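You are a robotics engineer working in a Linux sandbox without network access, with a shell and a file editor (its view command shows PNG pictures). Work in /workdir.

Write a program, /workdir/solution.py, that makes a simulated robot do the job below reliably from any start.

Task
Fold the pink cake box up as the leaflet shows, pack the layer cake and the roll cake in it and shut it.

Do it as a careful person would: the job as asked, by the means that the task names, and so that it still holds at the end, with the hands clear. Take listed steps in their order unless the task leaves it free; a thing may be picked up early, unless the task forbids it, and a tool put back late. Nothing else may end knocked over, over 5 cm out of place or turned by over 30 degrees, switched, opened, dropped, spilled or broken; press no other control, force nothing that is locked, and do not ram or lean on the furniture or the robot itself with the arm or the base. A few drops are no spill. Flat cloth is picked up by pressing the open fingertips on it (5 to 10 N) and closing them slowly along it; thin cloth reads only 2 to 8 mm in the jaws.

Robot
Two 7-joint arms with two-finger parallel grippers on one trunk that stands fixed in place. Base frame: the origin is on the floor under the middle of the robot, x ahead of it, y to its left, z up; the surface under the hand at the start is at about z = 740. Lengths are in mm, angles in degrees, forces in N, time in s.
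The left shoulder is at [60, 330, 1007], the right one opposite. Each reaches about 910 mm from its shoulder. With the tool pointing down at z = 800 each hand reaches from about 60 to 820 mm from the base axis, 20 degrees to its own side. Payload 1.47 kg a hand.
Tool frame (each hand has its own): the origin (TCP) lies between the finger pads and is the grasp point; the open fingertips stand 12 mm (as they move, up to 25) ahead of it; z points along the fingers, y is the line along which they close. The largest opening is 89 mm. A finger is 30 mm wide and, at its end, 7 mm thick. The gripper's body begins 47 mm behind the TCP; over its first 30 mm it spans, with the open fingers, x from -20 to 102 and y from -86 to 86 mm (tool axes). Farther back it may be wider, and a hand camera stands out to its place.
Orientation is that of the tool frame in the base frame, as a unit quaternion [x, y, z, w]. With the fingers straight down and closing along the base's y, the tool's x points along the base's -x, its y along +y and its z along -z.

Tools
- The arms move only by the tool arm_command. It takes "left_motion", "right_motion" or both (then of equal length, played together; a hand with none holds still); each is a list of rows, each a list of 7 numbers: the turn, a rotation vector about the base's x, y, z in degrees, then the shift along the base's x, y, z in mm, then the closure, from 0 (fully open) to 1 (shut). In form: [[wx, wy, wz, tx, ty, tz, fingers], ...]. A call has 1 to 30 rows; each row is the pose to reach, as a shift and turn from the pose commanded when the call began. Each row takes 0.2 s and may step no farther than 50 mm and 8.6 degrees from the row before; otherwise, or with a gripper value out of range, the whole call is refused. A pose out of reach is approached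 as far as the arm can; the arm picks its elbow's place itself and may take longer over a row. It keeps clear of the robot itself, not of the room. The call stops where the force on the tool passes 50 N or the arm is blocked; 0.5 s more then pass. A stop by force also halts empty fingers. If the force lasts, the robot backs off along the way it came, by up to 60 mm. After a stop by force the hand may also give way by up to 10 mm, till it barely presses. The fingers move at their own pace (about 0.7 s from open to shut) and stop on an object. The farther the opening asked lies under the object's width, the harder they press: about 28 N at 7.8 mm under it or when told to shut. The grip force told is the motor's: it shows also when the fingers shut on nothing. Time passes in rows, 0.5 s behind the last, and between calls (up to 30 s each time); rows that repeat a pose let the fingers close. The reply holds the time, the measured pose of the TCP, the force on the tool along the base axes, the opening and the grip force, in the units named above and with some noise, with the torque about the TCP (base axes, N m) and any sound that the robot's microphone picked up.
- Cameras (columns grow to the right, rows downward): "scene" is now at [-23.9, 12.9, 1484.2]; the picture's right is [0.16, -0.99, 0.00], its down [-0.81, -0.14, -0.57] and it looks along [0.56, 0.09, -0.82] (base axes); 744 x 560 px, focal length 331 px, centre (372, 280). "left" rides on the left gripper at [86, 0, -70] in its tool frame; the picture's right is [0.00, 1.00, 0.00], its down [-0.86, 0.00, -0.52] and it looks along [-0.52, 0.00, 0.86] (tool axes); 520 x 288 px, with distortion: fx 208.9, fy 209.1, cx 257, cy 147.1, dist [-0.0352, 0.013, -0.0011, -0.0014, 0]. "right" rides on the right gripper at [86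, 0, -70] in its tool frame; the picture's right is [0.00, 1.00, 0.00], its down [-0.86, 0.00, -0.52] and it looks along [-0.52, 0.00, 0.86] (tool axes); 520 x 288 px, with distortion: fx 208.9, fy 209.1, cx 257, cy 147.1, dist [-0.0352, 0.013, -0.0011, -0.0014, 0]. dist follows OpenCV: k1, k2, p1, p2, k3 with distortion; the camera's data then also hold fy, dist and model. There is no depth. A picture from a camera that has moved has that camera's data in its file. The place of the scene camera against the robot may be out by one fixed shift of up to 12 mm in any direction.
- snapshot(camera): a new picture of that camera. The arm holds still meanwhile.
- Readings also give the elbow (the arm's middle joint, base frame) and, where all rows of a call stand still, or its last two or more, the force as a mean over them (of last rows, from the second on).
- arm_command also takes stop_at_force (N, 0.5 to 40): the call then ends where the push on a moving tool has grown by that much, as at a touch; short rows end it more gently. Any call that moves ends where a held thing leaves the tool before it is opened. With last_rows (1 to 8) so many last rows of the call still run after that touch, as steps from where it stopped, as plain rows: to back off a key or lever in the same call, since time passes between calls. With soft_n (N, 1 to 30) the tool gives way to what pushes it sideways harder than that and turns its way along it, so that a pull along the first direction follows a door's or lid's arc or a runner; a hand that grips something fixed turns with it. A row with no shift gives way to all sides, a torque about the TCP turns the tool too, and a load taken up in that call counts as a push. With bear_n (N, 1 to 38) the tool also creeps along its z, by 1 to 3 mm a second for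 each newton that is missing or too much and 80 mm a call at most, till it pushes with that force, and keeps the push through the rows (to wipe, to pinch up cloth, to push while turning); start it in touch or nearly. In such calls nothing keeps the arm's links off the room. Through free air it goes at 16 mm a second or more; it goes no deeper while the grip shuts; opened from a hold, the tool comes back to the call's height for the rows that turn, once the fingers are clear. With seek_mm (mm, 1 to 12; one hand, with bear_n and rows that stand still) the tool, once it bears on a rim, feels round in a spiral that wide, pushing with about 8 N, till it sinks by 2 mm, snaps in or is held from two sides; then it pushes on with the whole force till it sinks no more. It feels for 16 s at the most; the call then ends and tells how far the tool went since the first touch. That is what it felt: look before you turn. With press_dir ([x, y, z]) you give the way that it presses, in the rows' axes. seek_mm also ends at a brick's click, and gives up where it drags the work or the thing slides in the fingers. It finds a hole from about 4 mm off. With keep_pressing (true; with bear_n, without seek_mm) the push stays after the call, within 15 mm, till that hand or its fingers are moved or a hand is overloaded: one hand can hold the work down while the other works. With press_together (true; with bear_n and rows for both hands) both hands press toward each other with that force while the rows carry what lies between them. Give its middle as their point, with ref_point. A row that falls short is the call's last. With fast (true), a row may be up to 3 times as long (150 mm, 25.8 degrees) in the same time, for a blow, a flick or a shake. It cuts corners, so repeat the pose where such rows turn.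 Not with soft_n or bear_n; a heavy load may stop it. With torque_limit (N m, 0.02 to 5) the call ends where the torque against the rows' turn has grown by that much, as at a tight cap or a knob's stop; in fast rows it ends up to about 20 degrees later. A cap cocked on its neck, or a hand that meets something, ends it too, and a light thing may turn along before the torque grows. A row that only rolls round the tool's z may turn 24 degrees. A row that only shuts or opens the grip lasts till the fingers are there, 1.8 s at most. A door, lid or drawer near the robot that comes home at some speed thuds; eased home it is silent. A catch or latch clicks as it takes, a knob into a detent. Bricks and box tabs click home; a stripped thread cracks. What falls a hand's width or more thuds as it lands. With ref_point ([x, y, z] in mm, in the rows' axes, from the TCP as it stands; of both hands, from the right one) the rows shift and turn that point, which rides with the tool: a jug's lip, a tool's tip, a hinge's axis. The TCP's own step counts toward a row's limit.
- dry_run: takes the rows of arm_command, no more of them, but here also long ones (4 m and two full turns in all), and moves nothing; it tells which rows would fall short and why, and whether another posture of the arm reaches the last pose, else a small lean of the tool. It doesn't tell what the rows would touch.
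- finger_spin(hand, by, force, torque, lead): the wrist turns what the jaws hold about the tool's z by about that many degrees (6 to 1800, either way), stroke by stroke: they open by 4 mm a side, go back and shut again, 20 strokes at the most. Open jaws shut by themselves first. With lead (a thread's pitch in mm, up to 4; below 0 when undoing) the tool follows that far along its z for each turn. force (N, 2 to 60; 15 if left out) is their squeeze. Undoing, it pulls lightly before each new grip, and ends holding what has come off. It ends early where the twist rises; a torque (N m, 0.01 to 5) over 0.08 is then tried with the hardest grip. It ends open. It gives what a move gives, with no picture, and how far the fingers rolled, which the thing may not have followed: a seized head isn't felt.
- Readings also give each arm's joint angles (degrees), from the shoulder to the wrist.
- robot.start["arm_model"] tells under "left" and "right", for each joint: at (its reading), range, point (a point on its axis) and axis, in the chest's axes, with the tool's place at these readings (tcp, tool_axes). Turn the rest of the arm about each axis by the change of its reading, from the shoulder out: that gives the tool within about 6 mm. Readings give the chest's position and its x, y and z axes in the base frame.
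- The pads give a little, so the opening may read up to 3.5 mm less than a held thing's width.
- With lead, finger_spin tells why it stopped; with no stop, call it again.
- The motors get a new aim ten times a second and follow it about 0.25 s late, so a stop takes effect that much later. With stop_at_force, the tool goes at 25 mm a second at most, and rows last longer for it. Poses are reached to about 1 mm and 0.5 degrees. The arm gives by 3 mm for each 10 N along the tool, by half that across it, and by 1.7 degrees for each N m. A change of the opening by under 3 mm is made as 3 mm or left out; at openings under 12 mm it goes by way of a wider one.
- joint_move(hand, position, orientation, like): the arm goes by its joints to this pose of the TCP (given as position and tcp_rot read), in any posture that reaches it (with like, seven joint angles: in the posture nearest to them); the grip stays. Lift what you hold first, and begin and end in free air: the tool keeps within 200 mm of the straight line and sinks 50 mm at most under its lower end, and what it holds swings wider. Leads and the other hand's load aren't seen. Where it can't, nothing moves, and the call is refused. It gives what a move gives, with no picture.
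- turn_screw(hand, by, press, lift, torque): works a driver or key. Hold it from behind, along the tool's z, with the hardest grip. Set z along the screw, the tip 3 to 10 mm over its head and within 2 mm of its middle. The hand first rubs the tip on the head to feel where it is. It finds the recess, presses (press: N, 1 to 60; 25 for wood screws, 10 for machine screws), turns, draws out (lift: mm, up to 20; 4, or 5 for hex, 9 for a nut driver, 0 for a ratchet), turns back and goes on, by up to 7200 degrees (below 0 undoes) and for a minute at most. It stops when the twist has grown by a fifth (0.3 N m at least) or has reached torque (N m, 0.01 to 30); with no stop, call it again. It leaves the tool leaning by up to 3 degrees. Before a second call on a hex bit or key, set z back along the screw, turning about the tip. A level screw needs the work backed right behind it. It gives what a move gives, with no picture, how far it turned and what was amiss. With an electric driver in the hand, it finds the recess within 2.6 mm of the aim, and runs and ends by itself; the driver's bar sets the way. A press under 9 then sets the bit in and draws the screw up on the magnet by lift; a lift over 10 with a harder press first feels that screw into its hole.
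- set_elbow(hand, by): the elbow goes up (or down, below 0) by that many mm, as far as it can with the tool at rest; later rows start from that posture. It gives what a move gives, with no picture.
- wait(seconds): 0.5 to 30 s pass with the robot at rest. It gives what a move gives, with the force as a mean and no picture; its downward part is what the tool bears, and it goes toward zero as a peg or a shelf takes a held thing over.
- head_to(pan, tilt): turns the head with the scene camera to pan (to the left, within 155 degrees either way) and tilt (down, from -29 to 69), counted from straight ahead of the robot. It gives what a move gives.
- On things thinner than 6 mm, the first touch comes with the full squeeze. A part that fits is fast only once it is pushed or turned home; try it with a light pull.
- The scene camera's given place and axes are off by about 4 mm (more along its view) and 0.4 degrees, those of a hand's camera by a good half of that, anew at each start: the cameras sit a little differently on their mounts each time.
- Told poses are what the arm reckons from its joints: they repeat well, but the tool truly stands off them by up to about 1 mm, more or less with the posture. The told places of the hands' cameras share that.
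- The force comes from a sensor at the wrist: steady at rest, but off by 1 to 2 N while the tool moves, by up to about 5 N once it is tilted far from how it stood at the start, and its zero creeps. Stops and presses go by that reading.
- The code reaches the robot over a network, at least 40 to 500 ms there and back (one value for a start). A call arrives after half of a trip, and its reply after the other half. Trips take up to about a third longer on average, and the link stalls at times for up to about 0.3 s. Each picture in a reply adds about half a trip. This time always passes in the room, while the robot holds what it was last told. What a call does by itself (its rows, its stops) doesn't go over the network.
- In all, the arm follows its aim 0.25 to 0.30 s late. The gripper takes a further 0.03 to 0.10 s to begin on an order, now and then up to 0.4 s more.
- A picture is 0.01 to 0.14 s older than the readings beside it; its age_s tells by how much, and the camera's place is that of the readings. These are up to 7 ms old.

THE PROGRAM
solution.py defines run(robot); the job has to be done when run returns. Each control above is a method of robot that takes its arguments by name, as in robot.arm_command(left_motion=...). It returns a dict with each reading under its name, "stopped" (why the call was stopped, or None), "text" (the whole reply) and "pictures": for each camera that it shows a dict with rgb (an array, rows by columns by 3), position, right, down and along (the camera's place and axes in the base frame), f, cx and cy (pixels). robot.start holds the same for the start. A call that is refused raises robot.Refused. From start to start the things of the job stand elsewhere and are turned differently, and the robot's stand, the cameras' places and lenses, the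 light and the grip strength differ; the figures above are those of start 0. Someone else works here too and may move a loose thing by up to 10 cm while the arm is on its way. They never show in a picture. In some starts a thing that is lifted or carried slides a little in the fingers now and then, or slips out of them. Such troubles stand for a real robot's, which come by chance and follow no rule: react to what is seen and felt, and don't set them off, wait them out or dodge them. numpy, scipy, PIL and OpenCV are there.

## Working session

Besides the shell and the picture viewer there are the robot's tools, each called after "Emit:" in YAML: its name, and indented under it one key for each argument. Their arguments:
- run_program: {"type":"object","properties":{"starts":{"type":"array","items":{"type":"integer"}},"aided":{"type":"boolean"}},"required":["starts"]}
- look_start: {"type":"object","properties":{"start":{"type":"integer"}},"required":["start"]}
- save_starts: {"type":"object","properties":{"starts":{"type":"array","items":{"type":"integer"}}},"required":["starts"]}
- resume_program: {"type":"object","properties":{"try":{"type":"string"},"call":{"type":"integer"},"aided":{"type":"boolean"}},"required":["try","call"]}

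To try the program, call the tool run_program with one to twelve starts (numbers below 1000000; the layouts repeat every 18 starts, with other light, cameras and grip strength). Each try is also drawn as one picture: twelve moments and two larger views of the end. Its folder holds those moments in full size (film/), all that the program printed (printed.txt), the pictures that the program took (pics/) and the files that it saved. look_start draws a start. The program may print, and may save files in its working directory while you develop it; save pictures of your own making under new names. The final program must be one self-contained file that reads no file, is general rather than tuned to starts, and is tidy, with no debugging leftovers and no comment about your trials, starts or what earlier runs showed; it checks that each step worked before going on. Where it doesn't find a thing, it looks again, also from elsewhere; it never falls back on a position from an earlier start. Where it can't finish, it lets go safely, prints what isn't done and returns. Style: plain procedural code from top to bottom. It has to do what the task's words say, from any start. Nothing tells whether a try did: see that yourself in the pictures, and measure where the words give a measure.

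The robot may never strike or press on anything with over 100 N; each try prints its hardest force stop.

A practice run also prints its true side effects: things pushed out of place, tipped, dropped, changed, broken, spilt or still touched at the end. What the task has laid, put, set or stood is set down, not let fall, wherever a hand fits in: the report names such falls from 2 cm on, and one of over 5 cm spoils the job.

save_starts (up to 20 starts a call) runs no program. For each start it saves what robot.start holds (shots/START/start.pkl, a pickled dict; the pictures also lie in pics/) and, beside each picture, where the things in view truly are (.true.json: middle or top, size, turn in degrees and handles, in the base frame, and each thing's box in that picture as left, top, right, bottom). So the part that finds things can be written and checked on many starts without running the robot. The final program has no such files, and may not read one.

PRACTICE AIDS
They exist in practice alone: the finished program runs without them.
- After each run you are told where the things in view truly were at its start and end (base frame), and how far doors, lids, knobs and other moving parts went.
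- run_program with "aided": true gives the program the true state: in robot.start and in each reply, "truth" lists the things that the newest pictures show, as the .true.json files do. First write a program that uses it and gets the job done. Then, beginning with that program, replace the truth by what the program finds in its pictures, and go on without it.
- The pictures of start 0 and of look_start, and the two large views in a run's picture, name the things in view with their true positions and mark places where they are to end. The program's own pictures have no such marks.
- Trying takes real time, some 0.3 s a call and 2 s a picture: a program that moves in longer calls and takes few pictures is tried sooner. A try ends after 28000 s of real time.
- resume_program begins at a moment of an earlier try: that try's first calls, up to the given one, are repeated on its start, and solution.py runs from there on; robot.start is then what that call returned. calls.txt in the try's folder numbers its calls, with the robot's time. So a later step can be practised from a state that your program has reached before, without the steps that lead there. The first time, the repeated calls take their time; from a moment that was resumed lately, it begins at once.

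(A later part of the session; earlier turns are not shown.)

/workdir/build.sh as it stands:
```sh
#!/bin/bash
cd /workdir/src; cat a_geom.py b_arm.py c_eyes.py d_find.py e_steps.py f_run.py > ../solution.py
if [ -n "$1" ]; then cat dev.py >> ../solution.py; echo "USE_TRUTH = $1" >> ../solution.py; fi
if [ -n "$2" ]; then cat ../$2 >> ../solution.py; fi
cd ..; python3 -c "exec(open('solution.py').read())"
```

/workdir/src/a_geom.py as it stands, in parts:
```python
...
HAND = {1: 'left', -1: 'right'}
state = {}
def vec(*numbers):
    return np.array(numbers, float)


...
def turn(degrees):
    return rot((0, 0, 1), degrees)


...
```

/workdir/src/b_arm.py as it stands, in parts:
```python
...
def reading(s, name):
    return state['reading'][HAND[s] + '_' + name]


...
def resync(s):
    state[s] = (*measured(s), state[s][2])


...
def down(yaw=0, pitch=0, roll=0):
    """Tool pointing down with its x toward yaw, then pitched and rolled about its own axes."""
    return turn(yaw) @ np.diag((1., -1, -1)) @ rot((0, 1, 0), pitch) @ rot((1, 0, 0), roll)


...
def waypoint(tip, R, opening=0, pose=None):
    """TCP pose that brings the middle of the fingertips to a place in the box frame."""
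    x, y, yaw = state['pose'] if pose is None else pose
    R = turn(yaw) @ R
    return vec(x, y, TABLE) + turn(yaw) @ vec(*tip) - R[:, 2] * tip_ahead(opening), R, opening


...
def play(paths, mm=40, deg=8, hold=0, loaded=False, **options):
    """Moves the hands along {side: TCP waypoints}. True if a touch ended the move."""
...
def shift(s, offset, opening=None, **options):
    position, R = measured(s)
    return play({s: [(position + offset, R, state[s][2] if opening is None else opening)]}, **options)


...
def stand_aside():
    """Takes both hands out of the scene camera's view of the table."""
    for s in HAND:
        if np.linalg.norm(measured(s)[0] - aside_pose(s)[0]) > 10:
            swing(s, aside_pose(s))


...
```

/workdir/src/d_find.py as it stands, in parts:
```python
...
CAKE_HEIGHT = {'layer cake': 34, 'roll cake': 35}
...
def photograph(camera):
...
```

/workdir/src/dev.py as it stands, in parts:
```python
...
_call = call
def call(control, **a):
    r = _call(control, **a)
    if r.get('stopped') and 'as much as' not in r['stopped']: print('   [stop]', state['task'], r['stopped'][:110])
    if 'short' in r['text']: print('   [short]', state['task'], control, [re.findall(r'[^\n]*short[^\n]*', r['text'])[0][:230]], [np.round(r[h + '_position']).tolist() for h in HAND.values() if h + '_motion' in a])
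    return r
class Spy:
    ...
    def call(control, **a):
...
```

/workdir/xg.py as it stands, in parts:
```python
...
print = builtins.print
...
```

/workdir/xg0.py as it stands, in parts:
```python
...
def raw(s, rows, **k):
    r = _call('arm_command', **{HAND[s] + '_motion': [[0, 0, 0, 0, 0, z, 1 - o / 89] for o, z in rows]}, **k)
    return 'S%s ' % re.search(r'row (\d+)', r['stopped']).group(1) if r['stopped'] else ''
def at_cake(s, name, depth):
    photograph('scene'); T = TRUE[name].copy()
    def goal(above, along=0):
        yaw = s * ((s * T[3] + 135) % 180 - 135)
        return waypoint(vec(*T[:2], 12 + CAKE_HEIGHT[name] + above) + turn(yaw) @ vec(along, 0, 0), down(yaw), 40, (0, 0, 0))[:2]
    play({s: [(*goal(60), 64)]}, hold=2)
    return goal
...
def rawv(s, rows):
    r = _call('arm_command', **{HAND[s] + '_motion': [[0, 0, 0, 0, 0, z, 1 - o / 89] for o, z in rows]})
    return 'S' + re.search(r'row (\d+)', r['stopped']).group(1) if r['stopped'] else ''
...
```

```bash
cd /workdir; grep -H "grip " runs/083_*/dev.txt | cut -c1-120; ls runs/102_start4; head -30 runs/102_start4/calls.txt | cut -c1-200
```

```text
runs/083_start0/dev.txt:      grip 3.1 at 34.0/33.3 tips 22.2 (shut 22)
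runs/083_start0/dev.txt:      grip 2.9 at 36.5/36.0 tips 24.9 (shut 18)
runs/083_start10/dev.txt:      grip 2.9 at 36.4/35.3 tips 21.0 (shut 18)
runs/083_start10/dev.txt:      grip 2.3 at 34.3/34.0 tips 25.0 (shut 22)
runs/083_start11/dev.txt:      grip 3.1 at 32.8/33.3 tips 20.9 (shut 18)
runs/083_start11/dev.txt:      grip 2.6 at 36.7/36.0 tips 25.3 (shut 20)
runs/083_start12/dev.txt:      grip 6.7 at 34.3/35.3 tips 20.8 (shut 23)
runs/083_start12/dev.txt:      grip 3.0 at 34.3/36.0 tips 25.8 (shut 23)
runs/083_start13/dev.txt:      grip 3.7 at 36.4/35.3 tips 21.5 (shut 23)
runs/083_start13/dev.txt:      grip 3.1 at 36.0/36.0 tips 25.7 (shut 20)
runs/083_start14/dev.txt:      grip 2.7 at 36.4/35.3 tips 21.3 (shut 16)
runs/083_start14/dev.txt:      grip 2.7 at 36.4/36.0 tips 25.1 (shut 17)
runs/083_start15/dev.txt:      grip 3.3 at 36.4/35.3 tips 20.9 (shut 23)
runs/083_start15/dev.txt:      grip 3.4 at 36.0/36.0 tips 25.1 (shut 23)
runs/083_start3/dev.txt:      grip 3.2 at 36.4/35.3 tips 20.7 (shut 20)
runs/083_start3/dev.txt:      grip 2.6 at 37.3/36.0 tips 25.6 (shut 19)
runs/083_start6/dev.txt:      grip 5.1 at 34.7/35.3 tips 21.2 (shut 21)
runs/083_start6/dev.txt:      grip 3.5 at 32.3/34.0 tips 25.4 (shut 22)
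runs/083_start7/dev.txt:      grip 4.2 at 36.7/35.3 tips 21.5 (shut 22)
runs/083_start7/dev.txt:      grip 3.7 at 35.5/34.0 tips 25.2 (shut 18)
runs/083_start9/dev.txt:      grip 3.2 at 36.8/35.3 tips 21.1 (shut 19)
runs/083_start9/dev.txt:      grip 3.3 at 34.4/34.0 tips 25.8 (shut 20)
calls.txt
film
film.png
log.pkl
pics
printed.txt
solution.py
1 1.3 s head_to
2 5.0 s joint_move
3 9.2 s joint_move
4 9.6 s snapshot
5 13.1 s arm_command
6 14.4 s wait
7 16.5 s arm_command
8 18.8 s arm_command
9 21.1 s arm_command
10 22.2 s arm_command
11 23.3 s arm_command
12 24.8 s arm_command
13 26.1 s arm_command
14 27.5 s wait
15 29.0 s arm_command
16 31.1 s arm_command
17 33.4 s arm_command
18 34.5 s arm_command
19 35.5 s arm_command
20 37.0 s arm_command
21 38.3 s arm_command
22 39.7 s wait
23 41.2 s arm_command
24 43.0 s arm_command
25 45.3 s arm_command
26 46.4 s arm_command
27 47.5 s arm_command
28 49.0 s arm_command
29 50.2 s arm_command
30 51.5 s arm_command
```

```bash
cd /workdir && python3 - <<'EOF'
import numpy as np, glob, re
for d in sorted(glob.glob('runs/102_start*'), key=lambda d:int(d.split('start')[1])):
    C=[l.split() for l in open(d+'/calls.txt') if l[0].isdigit()]
    t=np.array([float(c[1]) for c in C]); k=[c[3] for c in C]
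    dt=np.diff(t); w=[dt[i-1] for i in range(1,len(C)) if k[i]=='wait']
    cl=[(round(dt[i+1]-np.median(w)+0.5,1)) for i in range(1,len(C)-3) if k[i]=='wait']
    P=open(d+'/printed.txt').read().split('\n')
    toks=[x for l in P[:2] for x in l.split()[1:] if '/' in x]
    print(d[9:], 'lat %.2f'%(np.median(w)-0.5), ' '.join('%s%s'%(c,'S' if 'S' in x else '') for c,x in zip(cl,toks)))
EOF
ls runs | tail -120 | cut -c1-3 | uniq -c | tr '\n' ' '
```

```text
start0 lat 0.60 1.1 1.2 1.2 1.2 1.1S 1.2 1.2 1.1S 1.2 1.2 1.1S 1.4 1.1 0.7S 1.0S 1.2S 1.2
start1 lat 0.60 1.5 1.3 1.3 1.2 1.3 1.2 1.3 1.6 1.3 1.4 1.8 1.2 1.2 1.2 1.5 1.3 1.2 1.2S 1.3 1.3 1.1S 1.2 1.2S 1.2 1.2S 1.3 1.2
start4 lat 0.85 1.5 1.3 0.9S 1.5 1.0S 1.2S 1.2 1.4
start6 lat 0.80 1.5 1.5 1.5 0.8S 1.2 1.0S 1.5 1.2 1.2
start11 lat 0.60 1.5 1.2 1.4 1.2 0.9S 1.4 1.4 1.4 1.2 1.0S 1.2 1.4 1.4
start24 lat 0.70 1.2 1.2 1.4 1.2 1.2 1.0S 1.2 1.0S 1.4 1.8 1.2S
start43 lat 0.60 1.2 1.3 1.1S 1.3 1.7 1.3 1.3 1.3 1.3 1.2S 1.9 1.3 1.1S 1.4
start44 lat 0.60 1.2 1.2 1.2 1.2 1.4 1.2 1.5 1.2 1.6 1.2 1.2 1.5 1.2 1.2 1.2 1.2 1.3 1.6 1.2 1.2 1.2 1.2 1.2 1.3 1.8 1.2 1.2 1.2 1.8 1.8 1.2 1.6
start45 lat 0.60 1.2 1.3 1.2 1.2 1.4 1.3 1.2 1.2 1.3 1.2 1.2 1.6 1.3 1.6 1.2 1.2 1.2 1.4 1.4 1.2 1.3S
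start46 lat 0.60 1.2 1.2 1.2S 1.2 1.0S 1.2 1.2S 1.2S 1.0S 1.2 1.2S 1.2 1.2 1.1 1.1S 1.2 1.2 1.1 1.0S 1.2S 1.0S
start47 lat 0.70 1.3 1.3 1.2 1.2 1.3 1.2 1.6 1.1S 1.2 1.3 1.2 1.2 1.2S 1.2 1.2 1.2 1.2S 1.4S
start48 lat 0.70 1.3 1.2 1.4 1.2 1.3 1.7 1.3 1.2S 1.2 1.3 1.4 1.3 1.4 1.4 1.2 1.1S 1.2 1.2 1.0S 1.8 1.3S 1.3 1.0S
      1 051       1 052       1 053       1 054       1 055       1 056       1 057       1 058       1 059       1 060       1 061       1 062       1 063       4 064       1 065       1 066       1 067       1 068       1 069       5 070       1 071       4 072       1 073       1 074       1 075       6 076       1 077       1 078       1 079       1 080       1 081       1 082      12 083       3 084       2 085       3 086       2 087       2 088       1 089       1 090       4 091       2 092       3 093       3 094       4 095       1 096       4 097       3 098       8 099       1 100       2 101      12 102 
```

```bash
cd /workdir && for r in 091 092 097 099; do for d in runs/${r}_*; do echo "== $d"; cut -c1-520 $d/printed.txt | grep -v "The box"; done; echo; sed -n '/^exec(open/,$p' $d/solution.py | cut -c1-220 | tail -14; done
```

```text
== runs/091_start1
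== runs/091_start4
== runs/091_start6
== runs/091_start7

== runs/092_start11
== runs/092_start6

== runs/097_start0
layer cake C(1.5 1.8 6.4):6.3/45 C(0.9 1.8 6.1):5.6/44 C(1.1 1.8 5.7):5.7/44 C(1.0 2.3 6.6):5.4/43 C(1.0 1.8 5.2):5.7/44 C(1.0 2.3 6.1):5.0/43 C(1.0 2.3 6.2):5.6/44 C(1.0 2.3 6.0):5.4/43 C(1.2 2.3 6.0):5.5/43 C(1.0 2.3 5.8):5.7/44 C(1.0 2.3 5.4):5.6/44 C(1.0 2.3 5.8):5.3/43 C(1.0 2.3 5.5):5.3/43 C(1.0 2.3 5.5):5.8/44
roll cake C(1.7 1.8 6.8):6.1/44 C(0.9 1.8 5.7):5.7/44 C(1.0 1.8 6.2):5.4/43 C(1.2 1.8 6.3):5.7/44 C(1.4 1.8 5.6):5.7/44 C(1.0 1.8 5.8):5.4/43 C(1.0 1.8 5.8):5.7/44 C(1.0 1.8 5.6):5.5/43 C(1.0 1.8 5.3):5.4/43 C(1.0 1.8 5.6):5.6/44 C(1.0 1.8 6.2):5.7/44 C(1.0 1.8 5.9):5.3/43 C(1.0 1.8 5.6):5.5/43 C(1.0 1.8 5.9):5.5/43
== runs/097_start11
layer cake C(1.7 1.0 6.7):6.0/43 C(1.2 -4.0 15.6)s2!:1.6/36 C(1.0 0.9 8.8):7.2/40 C(1.2 -3.0 18.0)s2!:3.3/33 C(1.1 0.1 14.7)s3!:1.6/28
roll cake C(1.8 1.4 7.0):7.0/46 CS1(1.8 0.6 6.0)s3!:1.4/35 C(1.5 2.7 10.1):9.8/45 C(1.2 2.3 11.0):9.5/45 C(1.0 2.3 10.8):9.1/44 C(1.0 1.9 11.5):9.5/44 C(1.9 2.7 8.7):8.2/42 C(1.9 2.3 9.6):9.4/44 C(1.7 2.3 9.0):9.1/44 C(1.6 2.3 9.2):9.2/44 C(1.0 1.9 11.2):9.3/44 C(1.6 2.3 9.1):8.9/43 C(1.6 2.3 9.4):9.2/44 C(1.7 2.3 8.9):9.0/44
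== runs/097_start4
layer cake C(1.3 1.8 5.7):5.4/43 C(1.3 1.5 5.6):5.4/43 C(1.3 1.8 6.2):5.5/43 C(1.3 1.8 6.2):5.3/43 C(1.3 1.8 5.7):5.8/44 C(1.5 1.8 5.8):6.1/44 C(2.2 1.2 6.3):5.3/43 C(1.8 1.2 6.0):5.9/43 C(2.0 1.5 7.0):5.6/43 C(2.1 1.2 5.8):5.7/43 C(1.3 1.8 4.7):4.8/42 C(1.3 1.5 5.0):5.1/42 C(1.3 1.5 5.4):5.3/43 C(1.7 -3.9 14.6)s1!:3.0/38
roll cake C(1.5 1.8 5.7):6.2/45 C(1.3 1.8 5.4):5.8/44 C(1.2 1.8 5.9):5.7/44 C(2.1 1.5 6.0):6.3/44 C(1.3 0.8 8.0)s2!:1.2/36 C(2.0 2.2 7.3):7.5/41 C(2.2 2.2 8.6):9.0/44 C(2.0 2.2 8.1):7.6/42 C(2.0 2.2 7.8):7.4/41 C(1.9 1.9 9.3):8.6/43 C(2.0 1.9 8.9):8.8/43 C(2.0 2.2 7.8):8.1/42 C(1.8 2.2 8.2):8.5/43 C(2.1 2.2 7.0):7.6/42
== runs/097_start6
layer cake C(1.3 0.8 8.0):5.4/43 C(2.4 1.2 3.4):3.6/39 CS1(1.9 0.7 1.4)!:1.4/33 C(2.0 1.5 8.0):8.8/40 C(2.0 1.5 8.7):8.9/41 C(1.3 1.2 11.1):7.6/38 C(2.2 1.5 8.1):7.4/38 C(2.0 1.2 8.7):8.7/40 C(2.2 1.5 7.4):7.4/38 C(2.0 1.5 8.6):8.5/40 C(2.2 1.5 7.8):7.8/38 C(1.9 1.2 7.8)!:7.0/37 C(1.3 1.2 9.6):7.0/37 C(1.5 0.5 11.5):7.4/38
roll cake C(2.0 1.2 6.1):5.8/43 C(1.7 -4.6 13.6)s1!:0.6/34 C(2.4 1.7 7.4):7.0/39 C(1.7 -1.1 22.2):2.5/30

exec(open('/workdir/xg0.py').read())
print = builtins.print
def deep(d):
    def way(s, w0):
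        t0 = state['reading']['time_s']
        S = rawv(s, [(w0 - d, 0)]); dt = state['reading']['time_s'] - t0; w = reading(s, 'gripper_width'); f = reading(s, 'gripper_force')
        return S + '(%.1f %.1f %.1f)' % (dt, w - w0 + d, f), w0 - d
    return way
def pack_and_shut():
  for s, name, depth in ((1, 'layer cake', 24), (-1, 'roll cake', 21)):
    trial_series(s, name, depth, dict(C=deep(9.5)), 14)
  stand_aside(); call('head_to', pan=150, tilt=-20); photograph('scene'); photograph('left'); photograph('right')
== runs/099_start1
base 0.85 [0.3 0.3 0.2 0.3 0.3 0.1 0.3 0.1] shut 22.6 [0.5 0.1 0.3 0.2 0.1 0.3 0.1 0.4] shut 22.4
layer cake A(0.1 1.2 3.3):3.0/41 A(0.4 1.5 3.0):3.1/42 A(0.1 1.2 3.0):2.8/41 A(0.1 1.5 2.9):2.6/41 A(0.1 1.5 3.9):2.9/41 A(0.3 1.5 3.5):2.7/41 A(0.1 1.5 3.0):2.5/41
roll cake A(0.2 1.2 3.1):2.8/41 A(0.2 1.2 3.2):2.7/41 A(0.1 1.2 3.3):2.8/41 A(0.2 1.2 3.2):2.8/41 A(0.2 1.2 2.9):3.0/42 A(0.2 1.2 3.0):2.4/41 A(0.1 1.5 2.3):3.1/42
== runs/099_start11
base 0.80 [0.4 0.2 0.2 0.3 0.2 0.2 0.2 0.2] shut 22.6 [0.4 0.2 0.2 0.2 0.2 0.2 0.2 0.3] shut 22.0
layer cake A(0.6 1.0 3.1):3.2/42 A(0.4 -0.2 5.0):5.0/43 A(0.2 1.0 3.2):3.1/41 A(0.2 1.0 3.2):3.3/42 A(0.5 1.0 4.2):2.8/41 A(0.5 -0.2 0.1)s1!:1.0/37 A(0.2 1.4 3.4):3.3/38
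roll cake A(0.2 1.0 3.5):2.9/41 A(0.2 -1.0 5.6):5.5/43 A(0.2 -1.8 19.7)s2!:1.1/37 A(0.4 1.2 4.5):4.2/39 A(0.9 1.2 2.9):4.2/39 AS1(0.9 0.8 3.3):2.0/35 A(0.2 1.3 3.8):3.7/36
== runs/099_start19
base 1.00 [0.7 0.2 0.2 0.1 0.2 0.1 0.2 0.1] shut 19.1 [0.4 0.1 0.3 0.2 0.2 0.1 0.2 0.1] shut 19.5
layer cake A(0.4 1.6 3.0):2.7/41 A(0.2 1.6 3.1):2.5/41 A(0.2 1.6 3.1):2.7/41 A(0.2 1.9 2.3):2.6/41 A(0.2 1.2 3.8):3.4/42 A(0.3 1.6 3.1):2.7/41 A(0.2 1.6 3.3):2.7/41
roll cake A(0.2 1.6 2.6):3.3/42 A(0.2 1.6 2.5):2.6/41 A(0.2 1.6 3.1):2.5/41 A(0.2 1.6 3.1):2.5/41 A(0.2 1.6 2.0):2.5/41 A(0.2 1.6 2.5):2.5/41 A(0.1 1.2 3.1):3.3/42
== runs/099_start24
base 0.90 [0.4 0.2 0.4 0.3 0.2 0.3 0.2 0.2] shut 22.8 [0.4 0.2 0.2 0.2 0.2 0.2 0.3 0.2] shut 23.1
layer cake A(0.5 1.2 3.6):3.3/42 A(0.2 1.5 3.6):3.1/42 A(0.2 1.2 3.3):3.0/42 A(0.2 1.5 3.1)s7!:2.8/41 A(0.2 1.5 3.2)s4s1!:1.3/38 A(0.2 0.5 4.9):4.0/38 A(1.1 0.5 2.0)!:3.1/37
roll cake A(0.2 1.2 3.0):3.0/42 A(0.2 1.2 2.6):2.4/40 A(0.2 1.5 2.5):3.1/42 A(0.4 1.5 2.6):3.0/42 A(0.2 1.5 3.1):2.8/41 A(0.7 1.2 3.2):3.2/42 A(0.2 1.2 2.9):2.8/41
== runs/099_start29
base 0.80 [0.4 0.3 0.2 0.4 0.3 0.2 0.4 0.3] shut 22.4 [0.4 0.2 0.2 0.3 0.2 0.2 0.2 0.2] shut 22.7
layer cake A(0.2 1.2 3.4):2.9/41 A(0.2 1.2 3.4):3.1/42 A(0.2 1.2 3.5):2.6/41 A(0.5 1.2 3.5):3.2/42 A(0.2 1.6 3.3):3.1/42 A(0.3 1.6 3.0):2.7/41 A(0.2 1.6 3.2):2.9/41
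roll cake A(0.3 1.2 3.0):2.7/41 A(0.2 1.2 3.2):2.7/41 A(0.2 1.2 2.8):3.1/42 A(0.2 1.2 3.3):2.9/41 A(0.2 1.2 2.6):2.7/41 A(0.3 1.2 2.8):2.7/41 A(0.2 1.6 2.2):2.7/41
== runs/099_start37
base 1.00 [0.3 0.3 0.2 0.2 0.2 0.2 0.2 0.2] shut 22.2 [0.4 0.2 0.6 0.2 0.2 0.1 0.3 0.3] shut 23.0
layer cake A(0.3 1.0 3.6):2.9/41 A(0.2 1.0 2.2):2.9/41 A(0.3 1.0 2.6):3.0/41 A(0.2 1.7 2.6):3.0/41 A(0.2 1.7 3.3):2.8/41 A(0.2 1.7 2.7):2.9/41 A(0.4 1.7 3.1):3.0/41
roll cake A(0.2 1.0 2.8):3.2/42 A(0.2 1.0 2.9):2.6/41 A(0.2 1.0 3.0):3.1/41 A(0.2 1.0 2.9):2.9/41 A(0.2 1.0 3.0):3.0/41 A(0.1 1.0 2.7):3.0/41 A(0.2 1.0 2.3):2.8/41
== runs/099_start42
base 0.80 [0.4 0.2 0.2 0.2 0.2 0.2 0.2 0.2] shut 22.2 [0.4 0.2 0.2 0.2 0.2 0.2 0.2 0.2] shut 22.6
layer cake A(0.2 1.0 3.3):3.1/41 A(0.2 1.5 2.9):3.0/41 A(0.2 1.5 3.3):2.8/41 A(0.2 1.5 3.9):2.6/41 A(0.2 1.5 3.5):3.1/42 A(0.2 1.5 3.5)s7!:0.4/36 A(0.4 1.2 3.3):3.2/37
roll cake A(0.2 1.0 2.8):3.0/41 A(0.2 1.0 3.2):2.7/41 A(0.2 1.5 2.9):2.9/41 A(0.2 1.5 2.4):2.5/41 A(0.3 1.5 3.0):3.1/41 A(0.2 1.5 2.2):2.9/41 A(0.2 1.0 3.2):2.7/41
== runs/099_start6
base 1.10 [0.4 0.1 0.2 0.2 0.1 0.2 0.2 0.1] shut 22.9 [0.3 0.2 0.2 0.1 0.2 0.2 0.1 0.2] shut 23.0
layer cake AS1(0.8 0.7 0.1)!:1.4/38 A(0.4 -0.5 5.3):5.2/40 A(0.4 -0.2 5.1):4.5/39 A(0.1 0.5 3.7):3.1/37 A(0.2 0.5 3.3)s7!:1.5/35 A(0.4 -0.7 7.7):6.9/39 AS1(0.8 1.0 1.2)!:1.3/32
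roll cake A(0.2 -1.0 6.8):5.6/44 AS1(0.8 0.4 0.6):0.8/37 A(0.4 -4.7 15.8)s1!:0.8/32 A(1.2 1.1 2.8):3.4/32 A(0.4 -0.6 7.0):7.4/37 A(0.9 0.1 5.2):4.7/33 A(0.4 -3.3 18.5)s1!:3.5/32

def pack_and_shut():
  ts = []
  for k in range(6):
    t0 = state['reading']['time_s']; rawv(1, [(89, 0)]); ts.append(state['reading']['time_s'] - t0)
  state['base'] = np.median(ts); out = 'base %.2f' % state['base']
  for s in HAND:
    ts = []
    for k in range(8):
      t0 = state['reading']['time_s']; rawv(s, [(35 if k % 2 else 50, 0)]); ts.append(state['reading']['time_s'] - t0 - state['base'])
    rawv(s, [(0, 0)]); out += ' %s shut %.1f' % (np.round(ts, 1), reading(s, 'gripper_force'))
  print(out)
  for s, name, depth in ((1, 'layer cake', 24), (-1, 'roll cake', 21)):
    trial_series(s, name, depth, dict(A=deep(6.7)), 7)
  stand_aside(); call('head_to', pan=150, tilt=-20); photograph('scene')
```

```bash
cd /workdir; cat > xg.py <<'EOF'
exec(open('/workdir/xg0.py').read())
print = builtins.print
def cake_true(name):
    t = state['reading']['truth']; t = t.get('things', t) if isinstance(t, dict) else t
    return next(x for x in t if x['name'] == name)
def pack_and_shut():
  rng = np.random.default_rng(int(abs(state['reading']['right_position'][0] * 10)))
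  for s, name, w, depth in ((1, 'layer cake', 29.5, 25), (-1, 'roll cake', 30.5, 23)):
    goal = at_cake(s, name, depth); out = []; air = []
    for n in range(3):
        rawv(s, [(50, 0)]); rawv(s, [(w, 0)] * 4); air.append(reading(s, 'gripper_width') - w)
    rawv(s, [(64, 0)])
    for n in range(14):
        call('wait', seconds=0.5); c = cake_true(name); yaw = s * ((s * c['yaw'] + 135) % 180 - 135)
        P = vec(*c['centre'][:2], 12 + CAKE_HEIGHT[name] - depth) + turn(yaw) @ vec(rng.uniform(-3, 3), rng.uniform(-1.5, 1.5), 0)
        p, R, _ = waypoint(P, down(yaw + rng.uniform(-1.5, 1.5)), 40, (0, 0, 0))
        play({s: [(p, R, 50)]}, hold=2, mm=25)
        S = rawv(s, [(w, 0)] * 5); resync(s)
        S += rawv(s, [(w, 5), (w, 10), (w, 15)] + [(w, 15)] * 4).lower(); ws = []
        if n == 0: call('wait', seconds=30)
        for j in range(2):
            ws.append((reading(s, 'gripper_width'), reading(s, 'gripper_force')))
            if j < 1: S += rawv(s, [(w, 0)]).lower()
        up = cake_true(name)['centre'][2] - c['centre'][2]
        W, F = np.mean(ws, 0)
        out.append('%s%s%.1f/%.1f' % (S, '' if up > 11 else '!', W - w, F))
        resync(s); _call('arm_command', **{HAND[s] + '_motion': [[0, 0, 0, *((p - state[s][0]) * f).tolist(), 1 - w / 89] for f in (0.4, 0.7, 0.95)]})
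        raw(s, [(50, 0)]); resync(s); state[s] = (*state[s][:2], 50)
        if F < 4.5: break
    print(name[:5], 'air', np.round(air, 1), ' '.join(out))
    shift(s, vec(0, 0, 80), 56)
  stand_aside(); call('head_to', pan=150, tilt=-20); photograph('scene'); photograph('left'); photograph('right')
EOF
./build.sh False xg.py
```

```text
(no output)
```

Emit:
run_program:
  starts: [4,6,11,43,1]
  aided: true

```text
start 4: the program ran to its end; ended at 309 s after 150 calls; force stops 0; side effects: layer cake broken; picture: runs/103_start4/film.png
truly, at the start (base frame, mm): pink cake box middle [562.0, -28.0, 741.0], turned -108.0 degrees; layer cake middle [671.0, 388.0, 769.0], turned -150.0 degrees; pink cake box inside top [566.0, -29.0, 742.0], turned -108.0 degrees; roll cake middle [711.0, -298.0, 769.0], turned -155.0 degrees; pink cake box left front ear middle [513.0, 116.0, 741.0], turned to -0.0 degrees (shut 90.0, open 0.0); pink cake box front wall middle [474.0, 1.0, 741.0], turned to 0.0 degrees (shut 90.0, open 0.0); pink cake box left outer wall middle [601.0, 91.0, 741.0], turned to 0.0 degrees (shut 90.0, open 0.0); pink cake box left wall top middle [610.0, 121.0, 741.0], turned to 0.0 degrees (shut 90.0, open 0.0); pink cake box left inner wall middle [620.0, 150.0, 741.0], turned to 0.0 degrees (shut 90.0, open 0.0); pink cake box right front ear middle [438.0, -115.0, 741.0], turned to -0.0 degrees (shut 90.0, open 0.0); pink cake box left back ear middle [686.0, 60.0, 741.0], turned to 0.0 degrees (shut 90.0, open 0.0); pink cake box back wall middle [650.0, -57.0, 741.0], turned to -0.0 degrees (shut 90.0, open 0.0); pink cake box right outer wall middle [523.0, -147.0, 741.0], turned to 0.0 degrees (shut 90.0, open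 0.0); pink cake box right wall top middle [513.0, -176.0, 741.0], turned to 0.0 degrees (shut 90.0, open 0.0); black work board middle [671.0, 388.0, 746.0], turned -150.0 degrees
truly, at the end (base frame, mm): pink cake box right front ear middle [438.0, -115.0, 741.0], turned to -0.0 degrees (shut 90.0, open 0.0)
truly, parts that move: pink cake box left front ear turns from 90 (shut) to 0 (open) degrees: -0 at the start, -0 to -0 on the way, -0 at the end; pink cake box front wall turns from 90 (shut) to 0 (open) degrees: 0 at the start, 0 to 0 on the way, 0 at the end; pink cake box left outer wall turns from 90 (shut) to 0 (open) degrees: 0 at the start, 0 to 0 on the way, 0 at the end; pink cake box left wall top turns from 90 (shut) to 0 (open) degrees: 0 at the start, 0 to 0 on the way, 0 at the end; pink cake box left inner wall turns from 90 (shut) to 0 (open) degrees: 0 at the start, 0 to 0 on the way, 0 at the end; pink cake box right front ear turns from 90 (shut) to 0 (open) degrees: -0 at the start, -0 to -0 on the way, -0 at the end; pink cake box left back ear turns from 90 (shut) to 0 (open) degrees: 0 at the start, 0 to 0 on the way, 0 at the end; pink cake box back wall turns from 90 (shut) to 0 (open) degrees: -0 at the start, -0 to -0 on the way, -0 at the end
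layer air [-0.6 -0.6 -0.6] 1.4/7.3 1.4/5.7 S50.4/3.1
roll  air [0.4 0.4 0.4] 1.8/7.2 1.8/7.4 1.8/6.7 1.8/6.8 1.8/7.2 2.1/6.3 1.8/6.9 1.8/7.2 1.8/7.2 1.8/6.4 1.8/6.4 1.8/7.2 1.8/7.0 1.8/7.2
The box is folded, packed and shut.

start 6: the program ran to its end; ended at 158 s after 59 calls; force stops 0; side effects: layer cake broken; roll cake broken; picture: runs/103_start6/film.png
truly, at the start (base frame, mm): pink cake box middle [547.0, 90.0, 741.0], turned -106.0 degrees; layer cake middle [638.0, 435.0, 769.0], turned -50.0 degrees; pink cake box inside top [550.0, 88.0, 742.0], turned -106.0 degrees; roll cake middle [618.0, -220.0, 769.0], turned -93.0 degrees; pink cake box right inner wall middle [495.0, -90.0, 741.0], turned to 0.0 degrees (shut 90.0, open 0.0); pink cake box right wall top middle [503.0, -61.0, 741.0], turned to 0.0 degrees (shut 90.0, open 0.0); pink cake box left front ear middle [493.0, 232.0, 741.0], turned to -0.0 degrees (shut 90.0, open 0.0); pink cake box right outer wall middle [512.0, -31.0, 741.0], turned to 0.0 degrees (shut 90.0, open 0.0); pink cake box right front ear middle [425.0, -2.0, 741.0], turned to -0.0 degrees (shut 90.0, open 0.0); pink cake box left inner wall middle [598.0, 269.0, 741.0], turned to 0.0 degrees (shut 90.0, open 0.0); pink cake box left wall top middle [590.0, 240.0, 741.0], turned to 0.0 degrees (shut 90.0, open 0.0); pink cake box left outer wall middle [581.0, 210.0, 741.0], turned to 0.0 degrees (shut 90.0, open 0.0); red work board middle [618.0, -220.0, 746.0], turned -93.0 degrees; pink cake box right back ear middle [600.0, -53.0, 741.0], turned to 0.0 degrees (shut 90.0, open 0.0); black work board middle [638.0, 435.0, 746.0], turned -50.0 degrees; pink cake box front wall middle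 [458.0, 115.0, 741.0], turned to 0.0 degrees (shut 90.0, open 0.0)
truly, at the end (base frame, mm): 
truly, parts that move: pink cake box right inner wall turns from 90 (shut) to 0 (open) degrees: 0 at the start, 0 to 0 on the way, 0 at the end; pink cake box right wall top turns from 90 (shut) to 0 (open) degrees: 0 at the start, 0 to 0 on the way, 0 at the end; pink cake box left front ear turns from 90 (shut) to 0 (open) degrees: -0 at the start, -0 to -0 on the way, -0 at the end; pink cake box right outer wall turns from 90 (shut) to 0 (open) degrees: 0 at the start, 0 to 0 on the way, 0 at the end; pink cake box right front ear turns from 90 (shut) to 0 (open) degrees: -0 at the start, -0 to -0 on the way, -0 at the end; pink cake box left inner wall turns from 90 (shut) to 0 (open) degrees: 0 at the start, 0 to 0 on the way, 0 at the end; pink cake box left wall top turns from 90 (shut) to 0 (open) degrees: 0 at the start, 0 to 0 on the way, 0 at the end; pink cake box left outer wall turns from 90 (shut) to 0 (open) degrees: 0 at the start, 0 to 0 on the way, 0 at the end
layer air [-0.6 -0.6 -0.6] 1.4/7.8 1.4/6.3 S50.4/2.2
roll  air [0.4 0.4 0.4] S50.4/1.9
The box is folded, packed and shut.

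start 11: the program ran to its end; ended at 271 s after 157 calls; force stops 0; side effects: layer cake broken; picture: runs/103_start11/film.png
truly, at the start (base frame, mm): pink cake box middle [448.0, -61.0, 741.0], turned -58.0 degrees; layer cake middle [550.0, 293.0, 769.0], turned 99.0 degrees; pink cake box inside top [451.0, -59.0, 742.0], turned -58.0 degrees; roll cake middle [561.0, -373.0, 769.0], turned 14.0 degrees; pink cake box left back ear middle [461.0, 91.0, 741.0], turned to 0.0 degrees (shut 90.0, open 0.0); pink cake box left lid wing middle [548.0, 131.0, 741.0], turned to 0.0 degrees (shut 90.0, open 0.0); pink cake box left outer wall middle [382.0, 45.0, 741.0], turned to 0.0 degrees (shut 90.0, open 0.0); pink cake box right front ear middle [435.0, -212.0, 741.0], turned to -0.0 degrees (shut 90.0, open 0.0); pink cake box left wall top middle [365.0, 72.0, 741.0], turned to 0.0 degrees (shut 90.0, open 0.0); pink cake box back wall middle [526.0, -12.0, 741.0], turned to -0.0 degrees (shut 90.0, open 0.0); pink cake box left inner wall middle [349.0, 98.0, 741.0], turned to 0.0 degrees (shut 90.0, open 0.0); pink cake box lid middle [604.0, 37.0, 741.0], turned to 0.0 degrees (shut 90.0, open 0.0); pink cake box right inner wall middle [547.0, -219.0, 741.0], turned to 0.0 degrees (shut 90.0, open 0.0); pink cake box right wall top middle [530.0, -193.0, 741.0], turned to 0.0 degrees (shut 90.0, open 0.0); pink cake box right outer wall middle [514.0, -167.0, 741.0], turned to 0.0 degrees (shut 90.0, open 0.0); red work board middle [561.0, -373.0, 746.0], turned 14.0 degrees
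truly, at the end (base frame, mm): pink cake box middle [448.0, -61.0, 741.0], turned -58.0 degrees; pink cake box right front ear middle [435.0, -212.0, 741.0], turned to -0.0 degrees (shut 90.0, open 0.0); pink cake box front wall middle [369.0, -109.0, 741.0], turned to 0.0 degrees (shut 90.0, open 0.0); pink cake box left inner wall middle [349.0, 98.0, 741.0], turned to 0.0 degrees (shut 90.0, open 0.0)
truly, parts that move: pink cake box left back ear turns from 90 (shut) to 0 (open) degrees: 0 at the start, 0 to 0 on the way, 0 at the end; pink cake box left lid wing turns from 90 (shut) to 0 (open) degrees: 0 at the start, 0 to 0 on the way, 0 at the end; pink cake box left outer wall turns from 90 (shut) to 0 (open) degrees: 0 at the start, 0 to 0 on the way, 0 at the end; pink cake box right front ear turns from 90 (shut) to 0 (open) degrees: -0 at the start, -0 to -0 on the way, -0 at the end; pink cake box left wall top turns from 90 (shut) to 0 (open) degrees: 0 at the start, 0 to 0 on the way, 0 at the end; pink cake box back wall turns from 90 (shut) to 0 (open) degrees: -0 at the start, -0 to -0 on the way, -0 at the end; pink cake box left inner wall turns from 90 (shut) to 0 (open) degrees: 0 at the start, 0 to 0 on the way, 0 at the end; pink cake box lid turns from 90 (shut) to 0 (open) degrees: 0 at the start, 0 to 0 on the way, 0 at the end
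layer air [-0.6 -0.6 -0.6] 1.3/6.8 1.3/6.2 0.9/6.5 S5s5!0.5/2.4
roll  air [0.3 0.3 0.3] 1.5/7.2 1.9/6.8 1.9/7.5 1.9/6.7 1.9/7.1 1.9/6.8 1.9/7.0 1.9/7.0 1.9/6.6 1.9/7.1 1.9/6.7 1.5/7.0 1.5/7.4 1.5/6.2
The box is folded, packed and shut.

start 43: the program ran to its end; ended at 378 s after 227 calls; force stops 0; side effects: none; picture: runs/103_start43/film.png
truly, at the start (base frame, mm): pink cake box middle [517.0, -22.0, 741.0], turned -125.0 degrees; layer cake middle [707.0, 318.0, 769.0], turned -7.0 degrees; pink cake box inside top [521.0, -24.0, 742.0], turned -125.0 degrees; roll cake middle [695.0, -264.0, 771.0], turned -152.0 degrees
truly, at the end (base frame, mm): pink cake box right inner wall middle [411.0, -176.0, 741.0], turned to -0.0 degrees (shut 90.0, open 0.0); pink cake box right wall top middle [428.0, -150.0, 741.0], turned to -0.0 degrees (shut 90.0, open 0.0); pink cake box right outer wall middle [446.0, -125.0, 741.0], turned to 0.1 degrees (shut 90.0, open 0.0)
truly, parts that move: pink cake box right inner wall turns from 90 (shut) to 0 (open) degrees: -0 at the start, -0 to -0 on the way, -0 at the end; pink cake box right wall top turns from 90 (shut) to 0 (open) degrees: -0 at the start, -0 to -0 on the way, -0 at the end; pink cake box right back ear turns from 90 (shut) to 0 (open) degrees: 0 at the start, 0 to 0.1 on the way, 0.1 at the end; pink cake box right outer wall turns from 90 (shut) to 0 (open) degrees: 0.1 at the start, 0.1 to 0.1 on the way, 0.1 at the end; pink cake box left inner wall turns from 90 (shut) to 0 (open) degrees: -0 at the start, -0 to -0 on the way, -0 at the end; pink cake box left wall top turns from 90 (shut) to 0 (open) degrees: -0 at the start, -0 to -0 on the way, -0 at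 the end; pink cake box left outer wall turns from 90 (shut) to 0 (open) degrees: -0 at the start, -0 to -0 on the way, -0 at the end; pink cake box left front ear turns from 90 (shut) to 0 (open) degrees: -0 at the start, -0 to -0 on the way, -0 at the end
layer air [-0.7 -0.7 -0.7] 2.4/8.1 2.0/8.2 2.4/7.5 2.0/8.5 2.4/7.1 2.4/7.1 2.4/7.3 2.4/6.9 2.0/8.5 2.4/7.2 2.4/7.1 2.4/6.9 2.4/6.8 2.4/7.2
roll  air [0.4 0.4 0.4] 2.3/6.5 1.8/6.6 2.3/5.8 2.3/6.0 2.3/5.3 2.3/5.5 1.8/5.8 2.3/6.2 2.3/5.6 2.3/5.8 2.3/5.8 2.3/5.6 1.8/6.2 1.8/5.9
The box is folded, packed and shut.

start 1: the program ran to its end; ended at 377 s after 227 calls; force stops 0; side effects: none; picture: runs/103_start1/film.png
truly, at the start (base frame, mm): pink cake box middle [550.0, -13.0, 741.0], turned -92.0 degrees; layer cake middle [731.0, 365.0, 769.0], turned -19.0 degrees; pink cake box inside top [554.0, -13.0, 742.0], turned -92.0 degrees; roll cake middle [679.0, -310.0, 769.0], turned -159.0 degrees
truly, at the end (base frame, mm): 
truly, parts that move: pink cake box left front ear turns from 90 (shut) to 0 (open) degrees: -0 at the start, -0 to -0 on the way, -0 at the end; pink cake box left inner wall turns from 90 (shut) to 0 (open) degrees: 0 at the start, 0 to 0 on the way, 0 at the end; pink cake box right inner wall turns from 90 (shut) to 0 (open) degrees: 0 at the start, 0 to 0 on the way, 0 at the end; pink cake box right front ear turns from 90 (shut) to 0 (open) degrees: -0 at the start, -0 to -0 on the way, -0 at the end; pink cake box right wall top turns from 90 (shut) to 0 (open) degrees: 0 at the start, 0 to 0 on the way, 0 at the end; pink cake box left back ear turns from 90 (shut) to 0 (open) degrees: 0 at the start, 0 to 0 on the way, 0 at the end; pink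 cake box left lid wing turns from 90 (shut) to 0 (open) degrees: 0 at the start, 0 to 0 on the way, 0 at the end; pink cake box left wall top turns from 90 (shut) to 0 (open) degrees: 0 at the start, 0 to 0 on the way, 0 at the end
layer air [-0.7 -0.7 -0.7] 2.2/6.6 2.5/5.8 2.5/5.9 2.2/7.1 2.5/6.5 2.5/6.3 2.2/6.9 2.5/6.2 2.5/5.9 2.2/7.3 2.5/6.8 2.5/5.8 2.2/7.2 2.5/6.1
roll  air [0.2 0.2 0.2] 2.8/6.6 2.3/6.9 2.8/6.4 2.8/6.1 2.3/7.2 2.8/6.3 2.8/6.0 2.3/7.4 2.8/6.8 2.8/5.9 2.8/5.7 2.3/7.0 2.8/6.0 2.8/6.0
The box is folded, packed and shut.
```

```bash
cd /workdir; cat > xg.py <<'EOF'
exec(open('/workdir/xg0.py').read())
print = builtins.print
def pack_and_shut():
  def both(o, n=1): _call('arm_command', **{HAND[s] + '_motion': [[0, 0, 0, 0, 0, 0, 1 - o / 89]] * n for s in HAND})
  out = []
  for w in np.arange(28, 39.1, 0.25):
    both(50); both(w, 4); out.append('%.2f:%.1f,%.1f' % (w, reading(1, 'gripper_width') - w, reading(-1, 'gripper_width') - w))
  print(' '.join(out))
  out = []
  for frm in (40, 44, 47, 56, 64, 89):
    for w in (29.5, 30.5):
      both(frm); both(w, 4); out.append('%d>%.1f:%.1f,%.1f' % (frm, w, reading(1, 'gripper_width') - w, reading(-1, 'gripper_width') - w))
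  print(' '.join(out))
  stand_aside(); call('head_to', pan=150, tilt=-20); photograph('scene'); photograph('left'); photograph('right')
EOF
./build.sh False xg.py
```

```text
(no output)
```

Emit:
run_program:
  starts: [43,1]
  aided: true

```text
start 43: the program ran to its end; ended at 175 s after 121 calls; force stops 0; side effects: none; picture: runs/104_start43/film.png
truly, at the start (base frame, mm): pink cake box middle [517.0, -22.0, 741.0], turned -125.0 degrees; layer cake middle [707.0, 318.0, 769.0], turned -7.0 degrees; pink cake box inside top [521.0, -24.0, 742.0], turned -125.0 degrees; roll cake middle [695.0, -264.0, 771.0], turned -152.0 degrees
truly, at the end (base frame, mm): pink cake box right inner wall middle [411.0, -176.0, 741.0], turned to -0.0 degrees (shut 90.0, open 0.0); pink cake box right wall top middle [428.0, -150.0, 741.0], turned to -0.0 degrees (shut 90.0, open 0.0); pink cake box right outer wall middle [446.0, -125.0, 741.0], turned to 0.1 degrees (shut 90.0, open 0.0)
truly, parts that move: pink cake box right inner wall turns from 90 (shut) to 0 (open) degrees: -0 at the start, -0 to -0 on the way, -0 at the end; pink cake box right wall top turns from 90 (shut) to 0 (open) degrees: -0 at the start, -0 to -0 on the way, -0 at the end; pink cake box right back ear turns from 90 (shut) to 0 (open) degrees: 0 at the start, 0 to 0 on the way, 0 at the end; pink cake box right outer wall turns from 90 (shut) to 0 (open) degrees: 0.1 at the start, 0.1 to 0.1 on the way, 0.1 at the end
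28.00:-0.1,-0.1 28.25:-0.4,-0.4 28.50:-0.6,-0.6 28.75:0.1,0.1 29.00:-0.2,-0.2 29.25:-0.4,-0.4 29.50:-0.7,-0.7 29.75:0.2,0.2 30.00:0.0,0.0 30.25:-0.2,-0.2 30.50:0.4,0.4 30.75:0.1,0.1 31.00:-0.1,-0.1 31.25:-0.4,-0.4 31.50:0.4,0.4 31.75:0.1,0.1 32.00:-0.1,-0.1 32.25:-0.4,-0.4 32.50:0.3,-0.6 32.75:0.0,0.0 33.00:-0.2,-0.2 33.25:-0.5,-0.5 33.50:-0.7,-0.7 33.75:0.2,0.2 34.00:0.0,0.0 34.25:-0.2,-0.2 34.50:0.4,0.4 34.75:0.1,0.1 35.00:-0.1,-0.1 35.25:-0.4,-0.4 35.50:0.4,0.4 35.75:0.1,0.1 36.00:-0.1,-0.1 36.25:-0.4,-0.4 36.50:0.3,0.3 36.75:0.0,0.0 37.00:-0.2,-0.2 37.25:-0.5,-0.5 37.50:0.5,-0.7 37.75:0.2,0.2 38.00:0.0,0.0 38.25:-0.2,-0.2 38.50:0.4,0.4 38.75:0.1,0.1 39.00:-0.1,-0.1
40>29.5:-0.7,-0.7 40>30.5:0.4,0.4 44>29.5:0.5,-0.7 44>30.5:0.4,0.4 47>29.5:0.5,-0.7 47>30.5:0.4,0.4 56>29.5:0.5,-0.7 56>30.5:0.4,0.4 64>29.5:0.5,-0.7 64>30.5:0.4,0.4 89>29.5:0.1,0.1 89>30.5:0.4,-0.1
The box is folded, packed and shut.

start 1: the program ran to its end; ended at 175 s after 121 calls; force stops 0; side effects: none; picture: runs/104_start1/film.png
truly, at the start (base frame, mm): pink cake box middle [550.0, -13.0, 741.0], turned -92.0 degrees; layer cake middle [731.0, 365.0, 769.0], turned -19.0 degrees; pink cake box inside top [554.0, -13.0, 742.0], turned -92.0 degrees; roll cake middle [679.0, -310.0, 769.0], turned -159.0 degrees
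truly, at the end (base frame, mm): 
truly, parts that move: pink cake box left front ear turns from 90 (shut) to 0 (open) degrees: -0 at the start, -0 to -0 on the way, -0 at the end; pink cake box left inner wall turns from 90 (shut) to 0 (open) degrees: 0 at the start, 0 to 0 on the way, 0 at the end; pink cake box right inner wall turns from 90 (shut) to 0 (open) degrees: 0 at the start, 0 to 0 on the way, 0 at the end; pink cake box right front ear turns from 90 (shut) to 0 (open) degrees: -0 at the start, -0 to -0 on the way, -0 at the end; pink cake box right wall top turns from 90 (shut) to 0 (open) degrees: 0 at the start, 0 to 0 on the way, 0 at the end
28.00:0.0,0.0 28.25:-0.2,-0.2 28.50:-0.5,-0.5 28.75:0.1,0.1 29.00:-0.2,-0.2 29.25:-0.4,-0.4 29.50:-0.7,-0.7 29.75:0.4,0.4 30.00:0.1,0.1 30.25:-0.1,-0.1 30.50:0.2,0.2 30.75:-0.1,-0.1 31.00:-0.3,-0.3 31.25:-0.6,-0.6 31.50:0.5,0.5 31.75:0.2,0.2 32.00:0.0,0.0 32.25:-0.2,-0.2 32.50:0.3,-0.5 32.75:0.0,0.0 33.00:-0.2,-0.2 33.25:-0.5,-0.5 33.50:-0.7,-0.7 33.75:0.1,0.1 34.00:-0.1,-0.1 34.25:-0.4,-0.4 34.50:0.2,0.2 34.75:-0.0,-0.0 35.00:-0.3,-0.3 35.25:-0.5,-0.5 35.50:0.5,0.5 35.75:0.2,0.2 36.00:0.0,0.0 36.25:-0.2,-0.2 36.50:0.3,0.3 36.75:0.0,0.0 37.00:-0.2,-0.2 37.25:-0.5,-0.5 37.50:0.6,-0.7 37.75:0.4,0.4 38.00:0.1,0.1 38.25:-0.1,-0.1 38.50:0.2,0.2 38.75:-0.0,-0.0 39.00:-0.3,-0.3
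40>29.5:0.6,-0.7 40>30.5:0.2,0.2 44>29.5:0.6,-0.7 44>30.5:0.2,0.2 47>29.5:0.6,-0.7 47>30.5:0.2,0.2 56>29.5:0.6,-0.7 56>30.5:0.2,0.2 64>29.5:0.6,-0.7 64>30.5:0.2,0.2 89>29.5:0.1,0.1 89>30.5:0.2,0.2
The box is folded, packed and shut.
```

```bash
cd /workdir; cat > xg.py <<'EOF'
exec(open('/workdir/xg0.py').read())
print = builtins.print
def cake_true(name):
    t = state['reading']['truth']; t = t.get('things', t) if isinstance(t, dict) else t
    return next(x for x in t if x['name'] == name)
W_L, W_R = 30.56, 30.56
def pack_and_shut():
  rng = np.random.default_rng(int(abs(state['reading']['right_position'][0] * 10)))
  for s, name, w, depth in ((1, 'layer cake', W_L, 25), (-1, 'roll cake', W_R, 23)):
    goal = at_cake(s, name, depth); out = []; air = []
    for n in range(1):
        rawv(s, [(50, 0)]); rawv(s, [(w, 0)] * 4); air.append(reading(s, 'gripper_width') - w)
    rawv(s, [(64, 0)])
    for n in range(16):
        call('wait', seconds=0.5); c = cake_true(name); yaw = s * ((s * c['yaw'] + 135) % 180 - 135)
        P = vec(*c['centre'][:2], 12 + CAKE_HEIGHT[name] - depth) + turn(yaw) @ vec(rng.uniform(-3, 3), rng.uniform(-1.5, 1.5), 0)
        p, R, _ = waypoint(P, down(yaw + rng.uniform(-1.5, 1.5)), 40, (0, 0, 0))
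        play({s: [(p, R, 50)]}, hold=2, mm=25)
        S = rawv(s, [(w, 0)] * 5); resync(s)
        S += rawv(s, [(w, 5), (w, 10), (w, 15)] + [(w, 15)] * 4).lower(); ws = []
        for j in range(2):
            ws.append((reading(s, 'gripper_width'), reading(s, 'gripper_force')))
            if j < 1: S += rawv(s, [(w, 0)]).lower()
        up = cake_true(name)['centre'][2] - c['centre'][2]
        W, F = np.mean(ws, 0)
        out.append('%s%s%.1f/%.1f' % (S, '' if up > 11 else '!', W - w, F))
        resync(s); _call('arm_command', **{HAND[s] + '_motion': [[0, 0, 0, *((p - state[s][0]) * f).tolist(), 1 - w / 89] for f in (0.4, 0.7, 0.95)]})
        raw(s, [(50, 0)]); resync(s); state[s] = (*state[s][:2], 50)
        if F < 3.5: break
    print(name[:5], 'air', np.round(air, 1), ' '.join(out))
    shift(s, vec(0, 0, 80), 56)
  stand_aside(); call('head_to', pan=150, tilt=-20); photograph('scene'); photograph('left'); photograph('right')
EOF
./build.sh False xg.py
```

```text
(no output)
```

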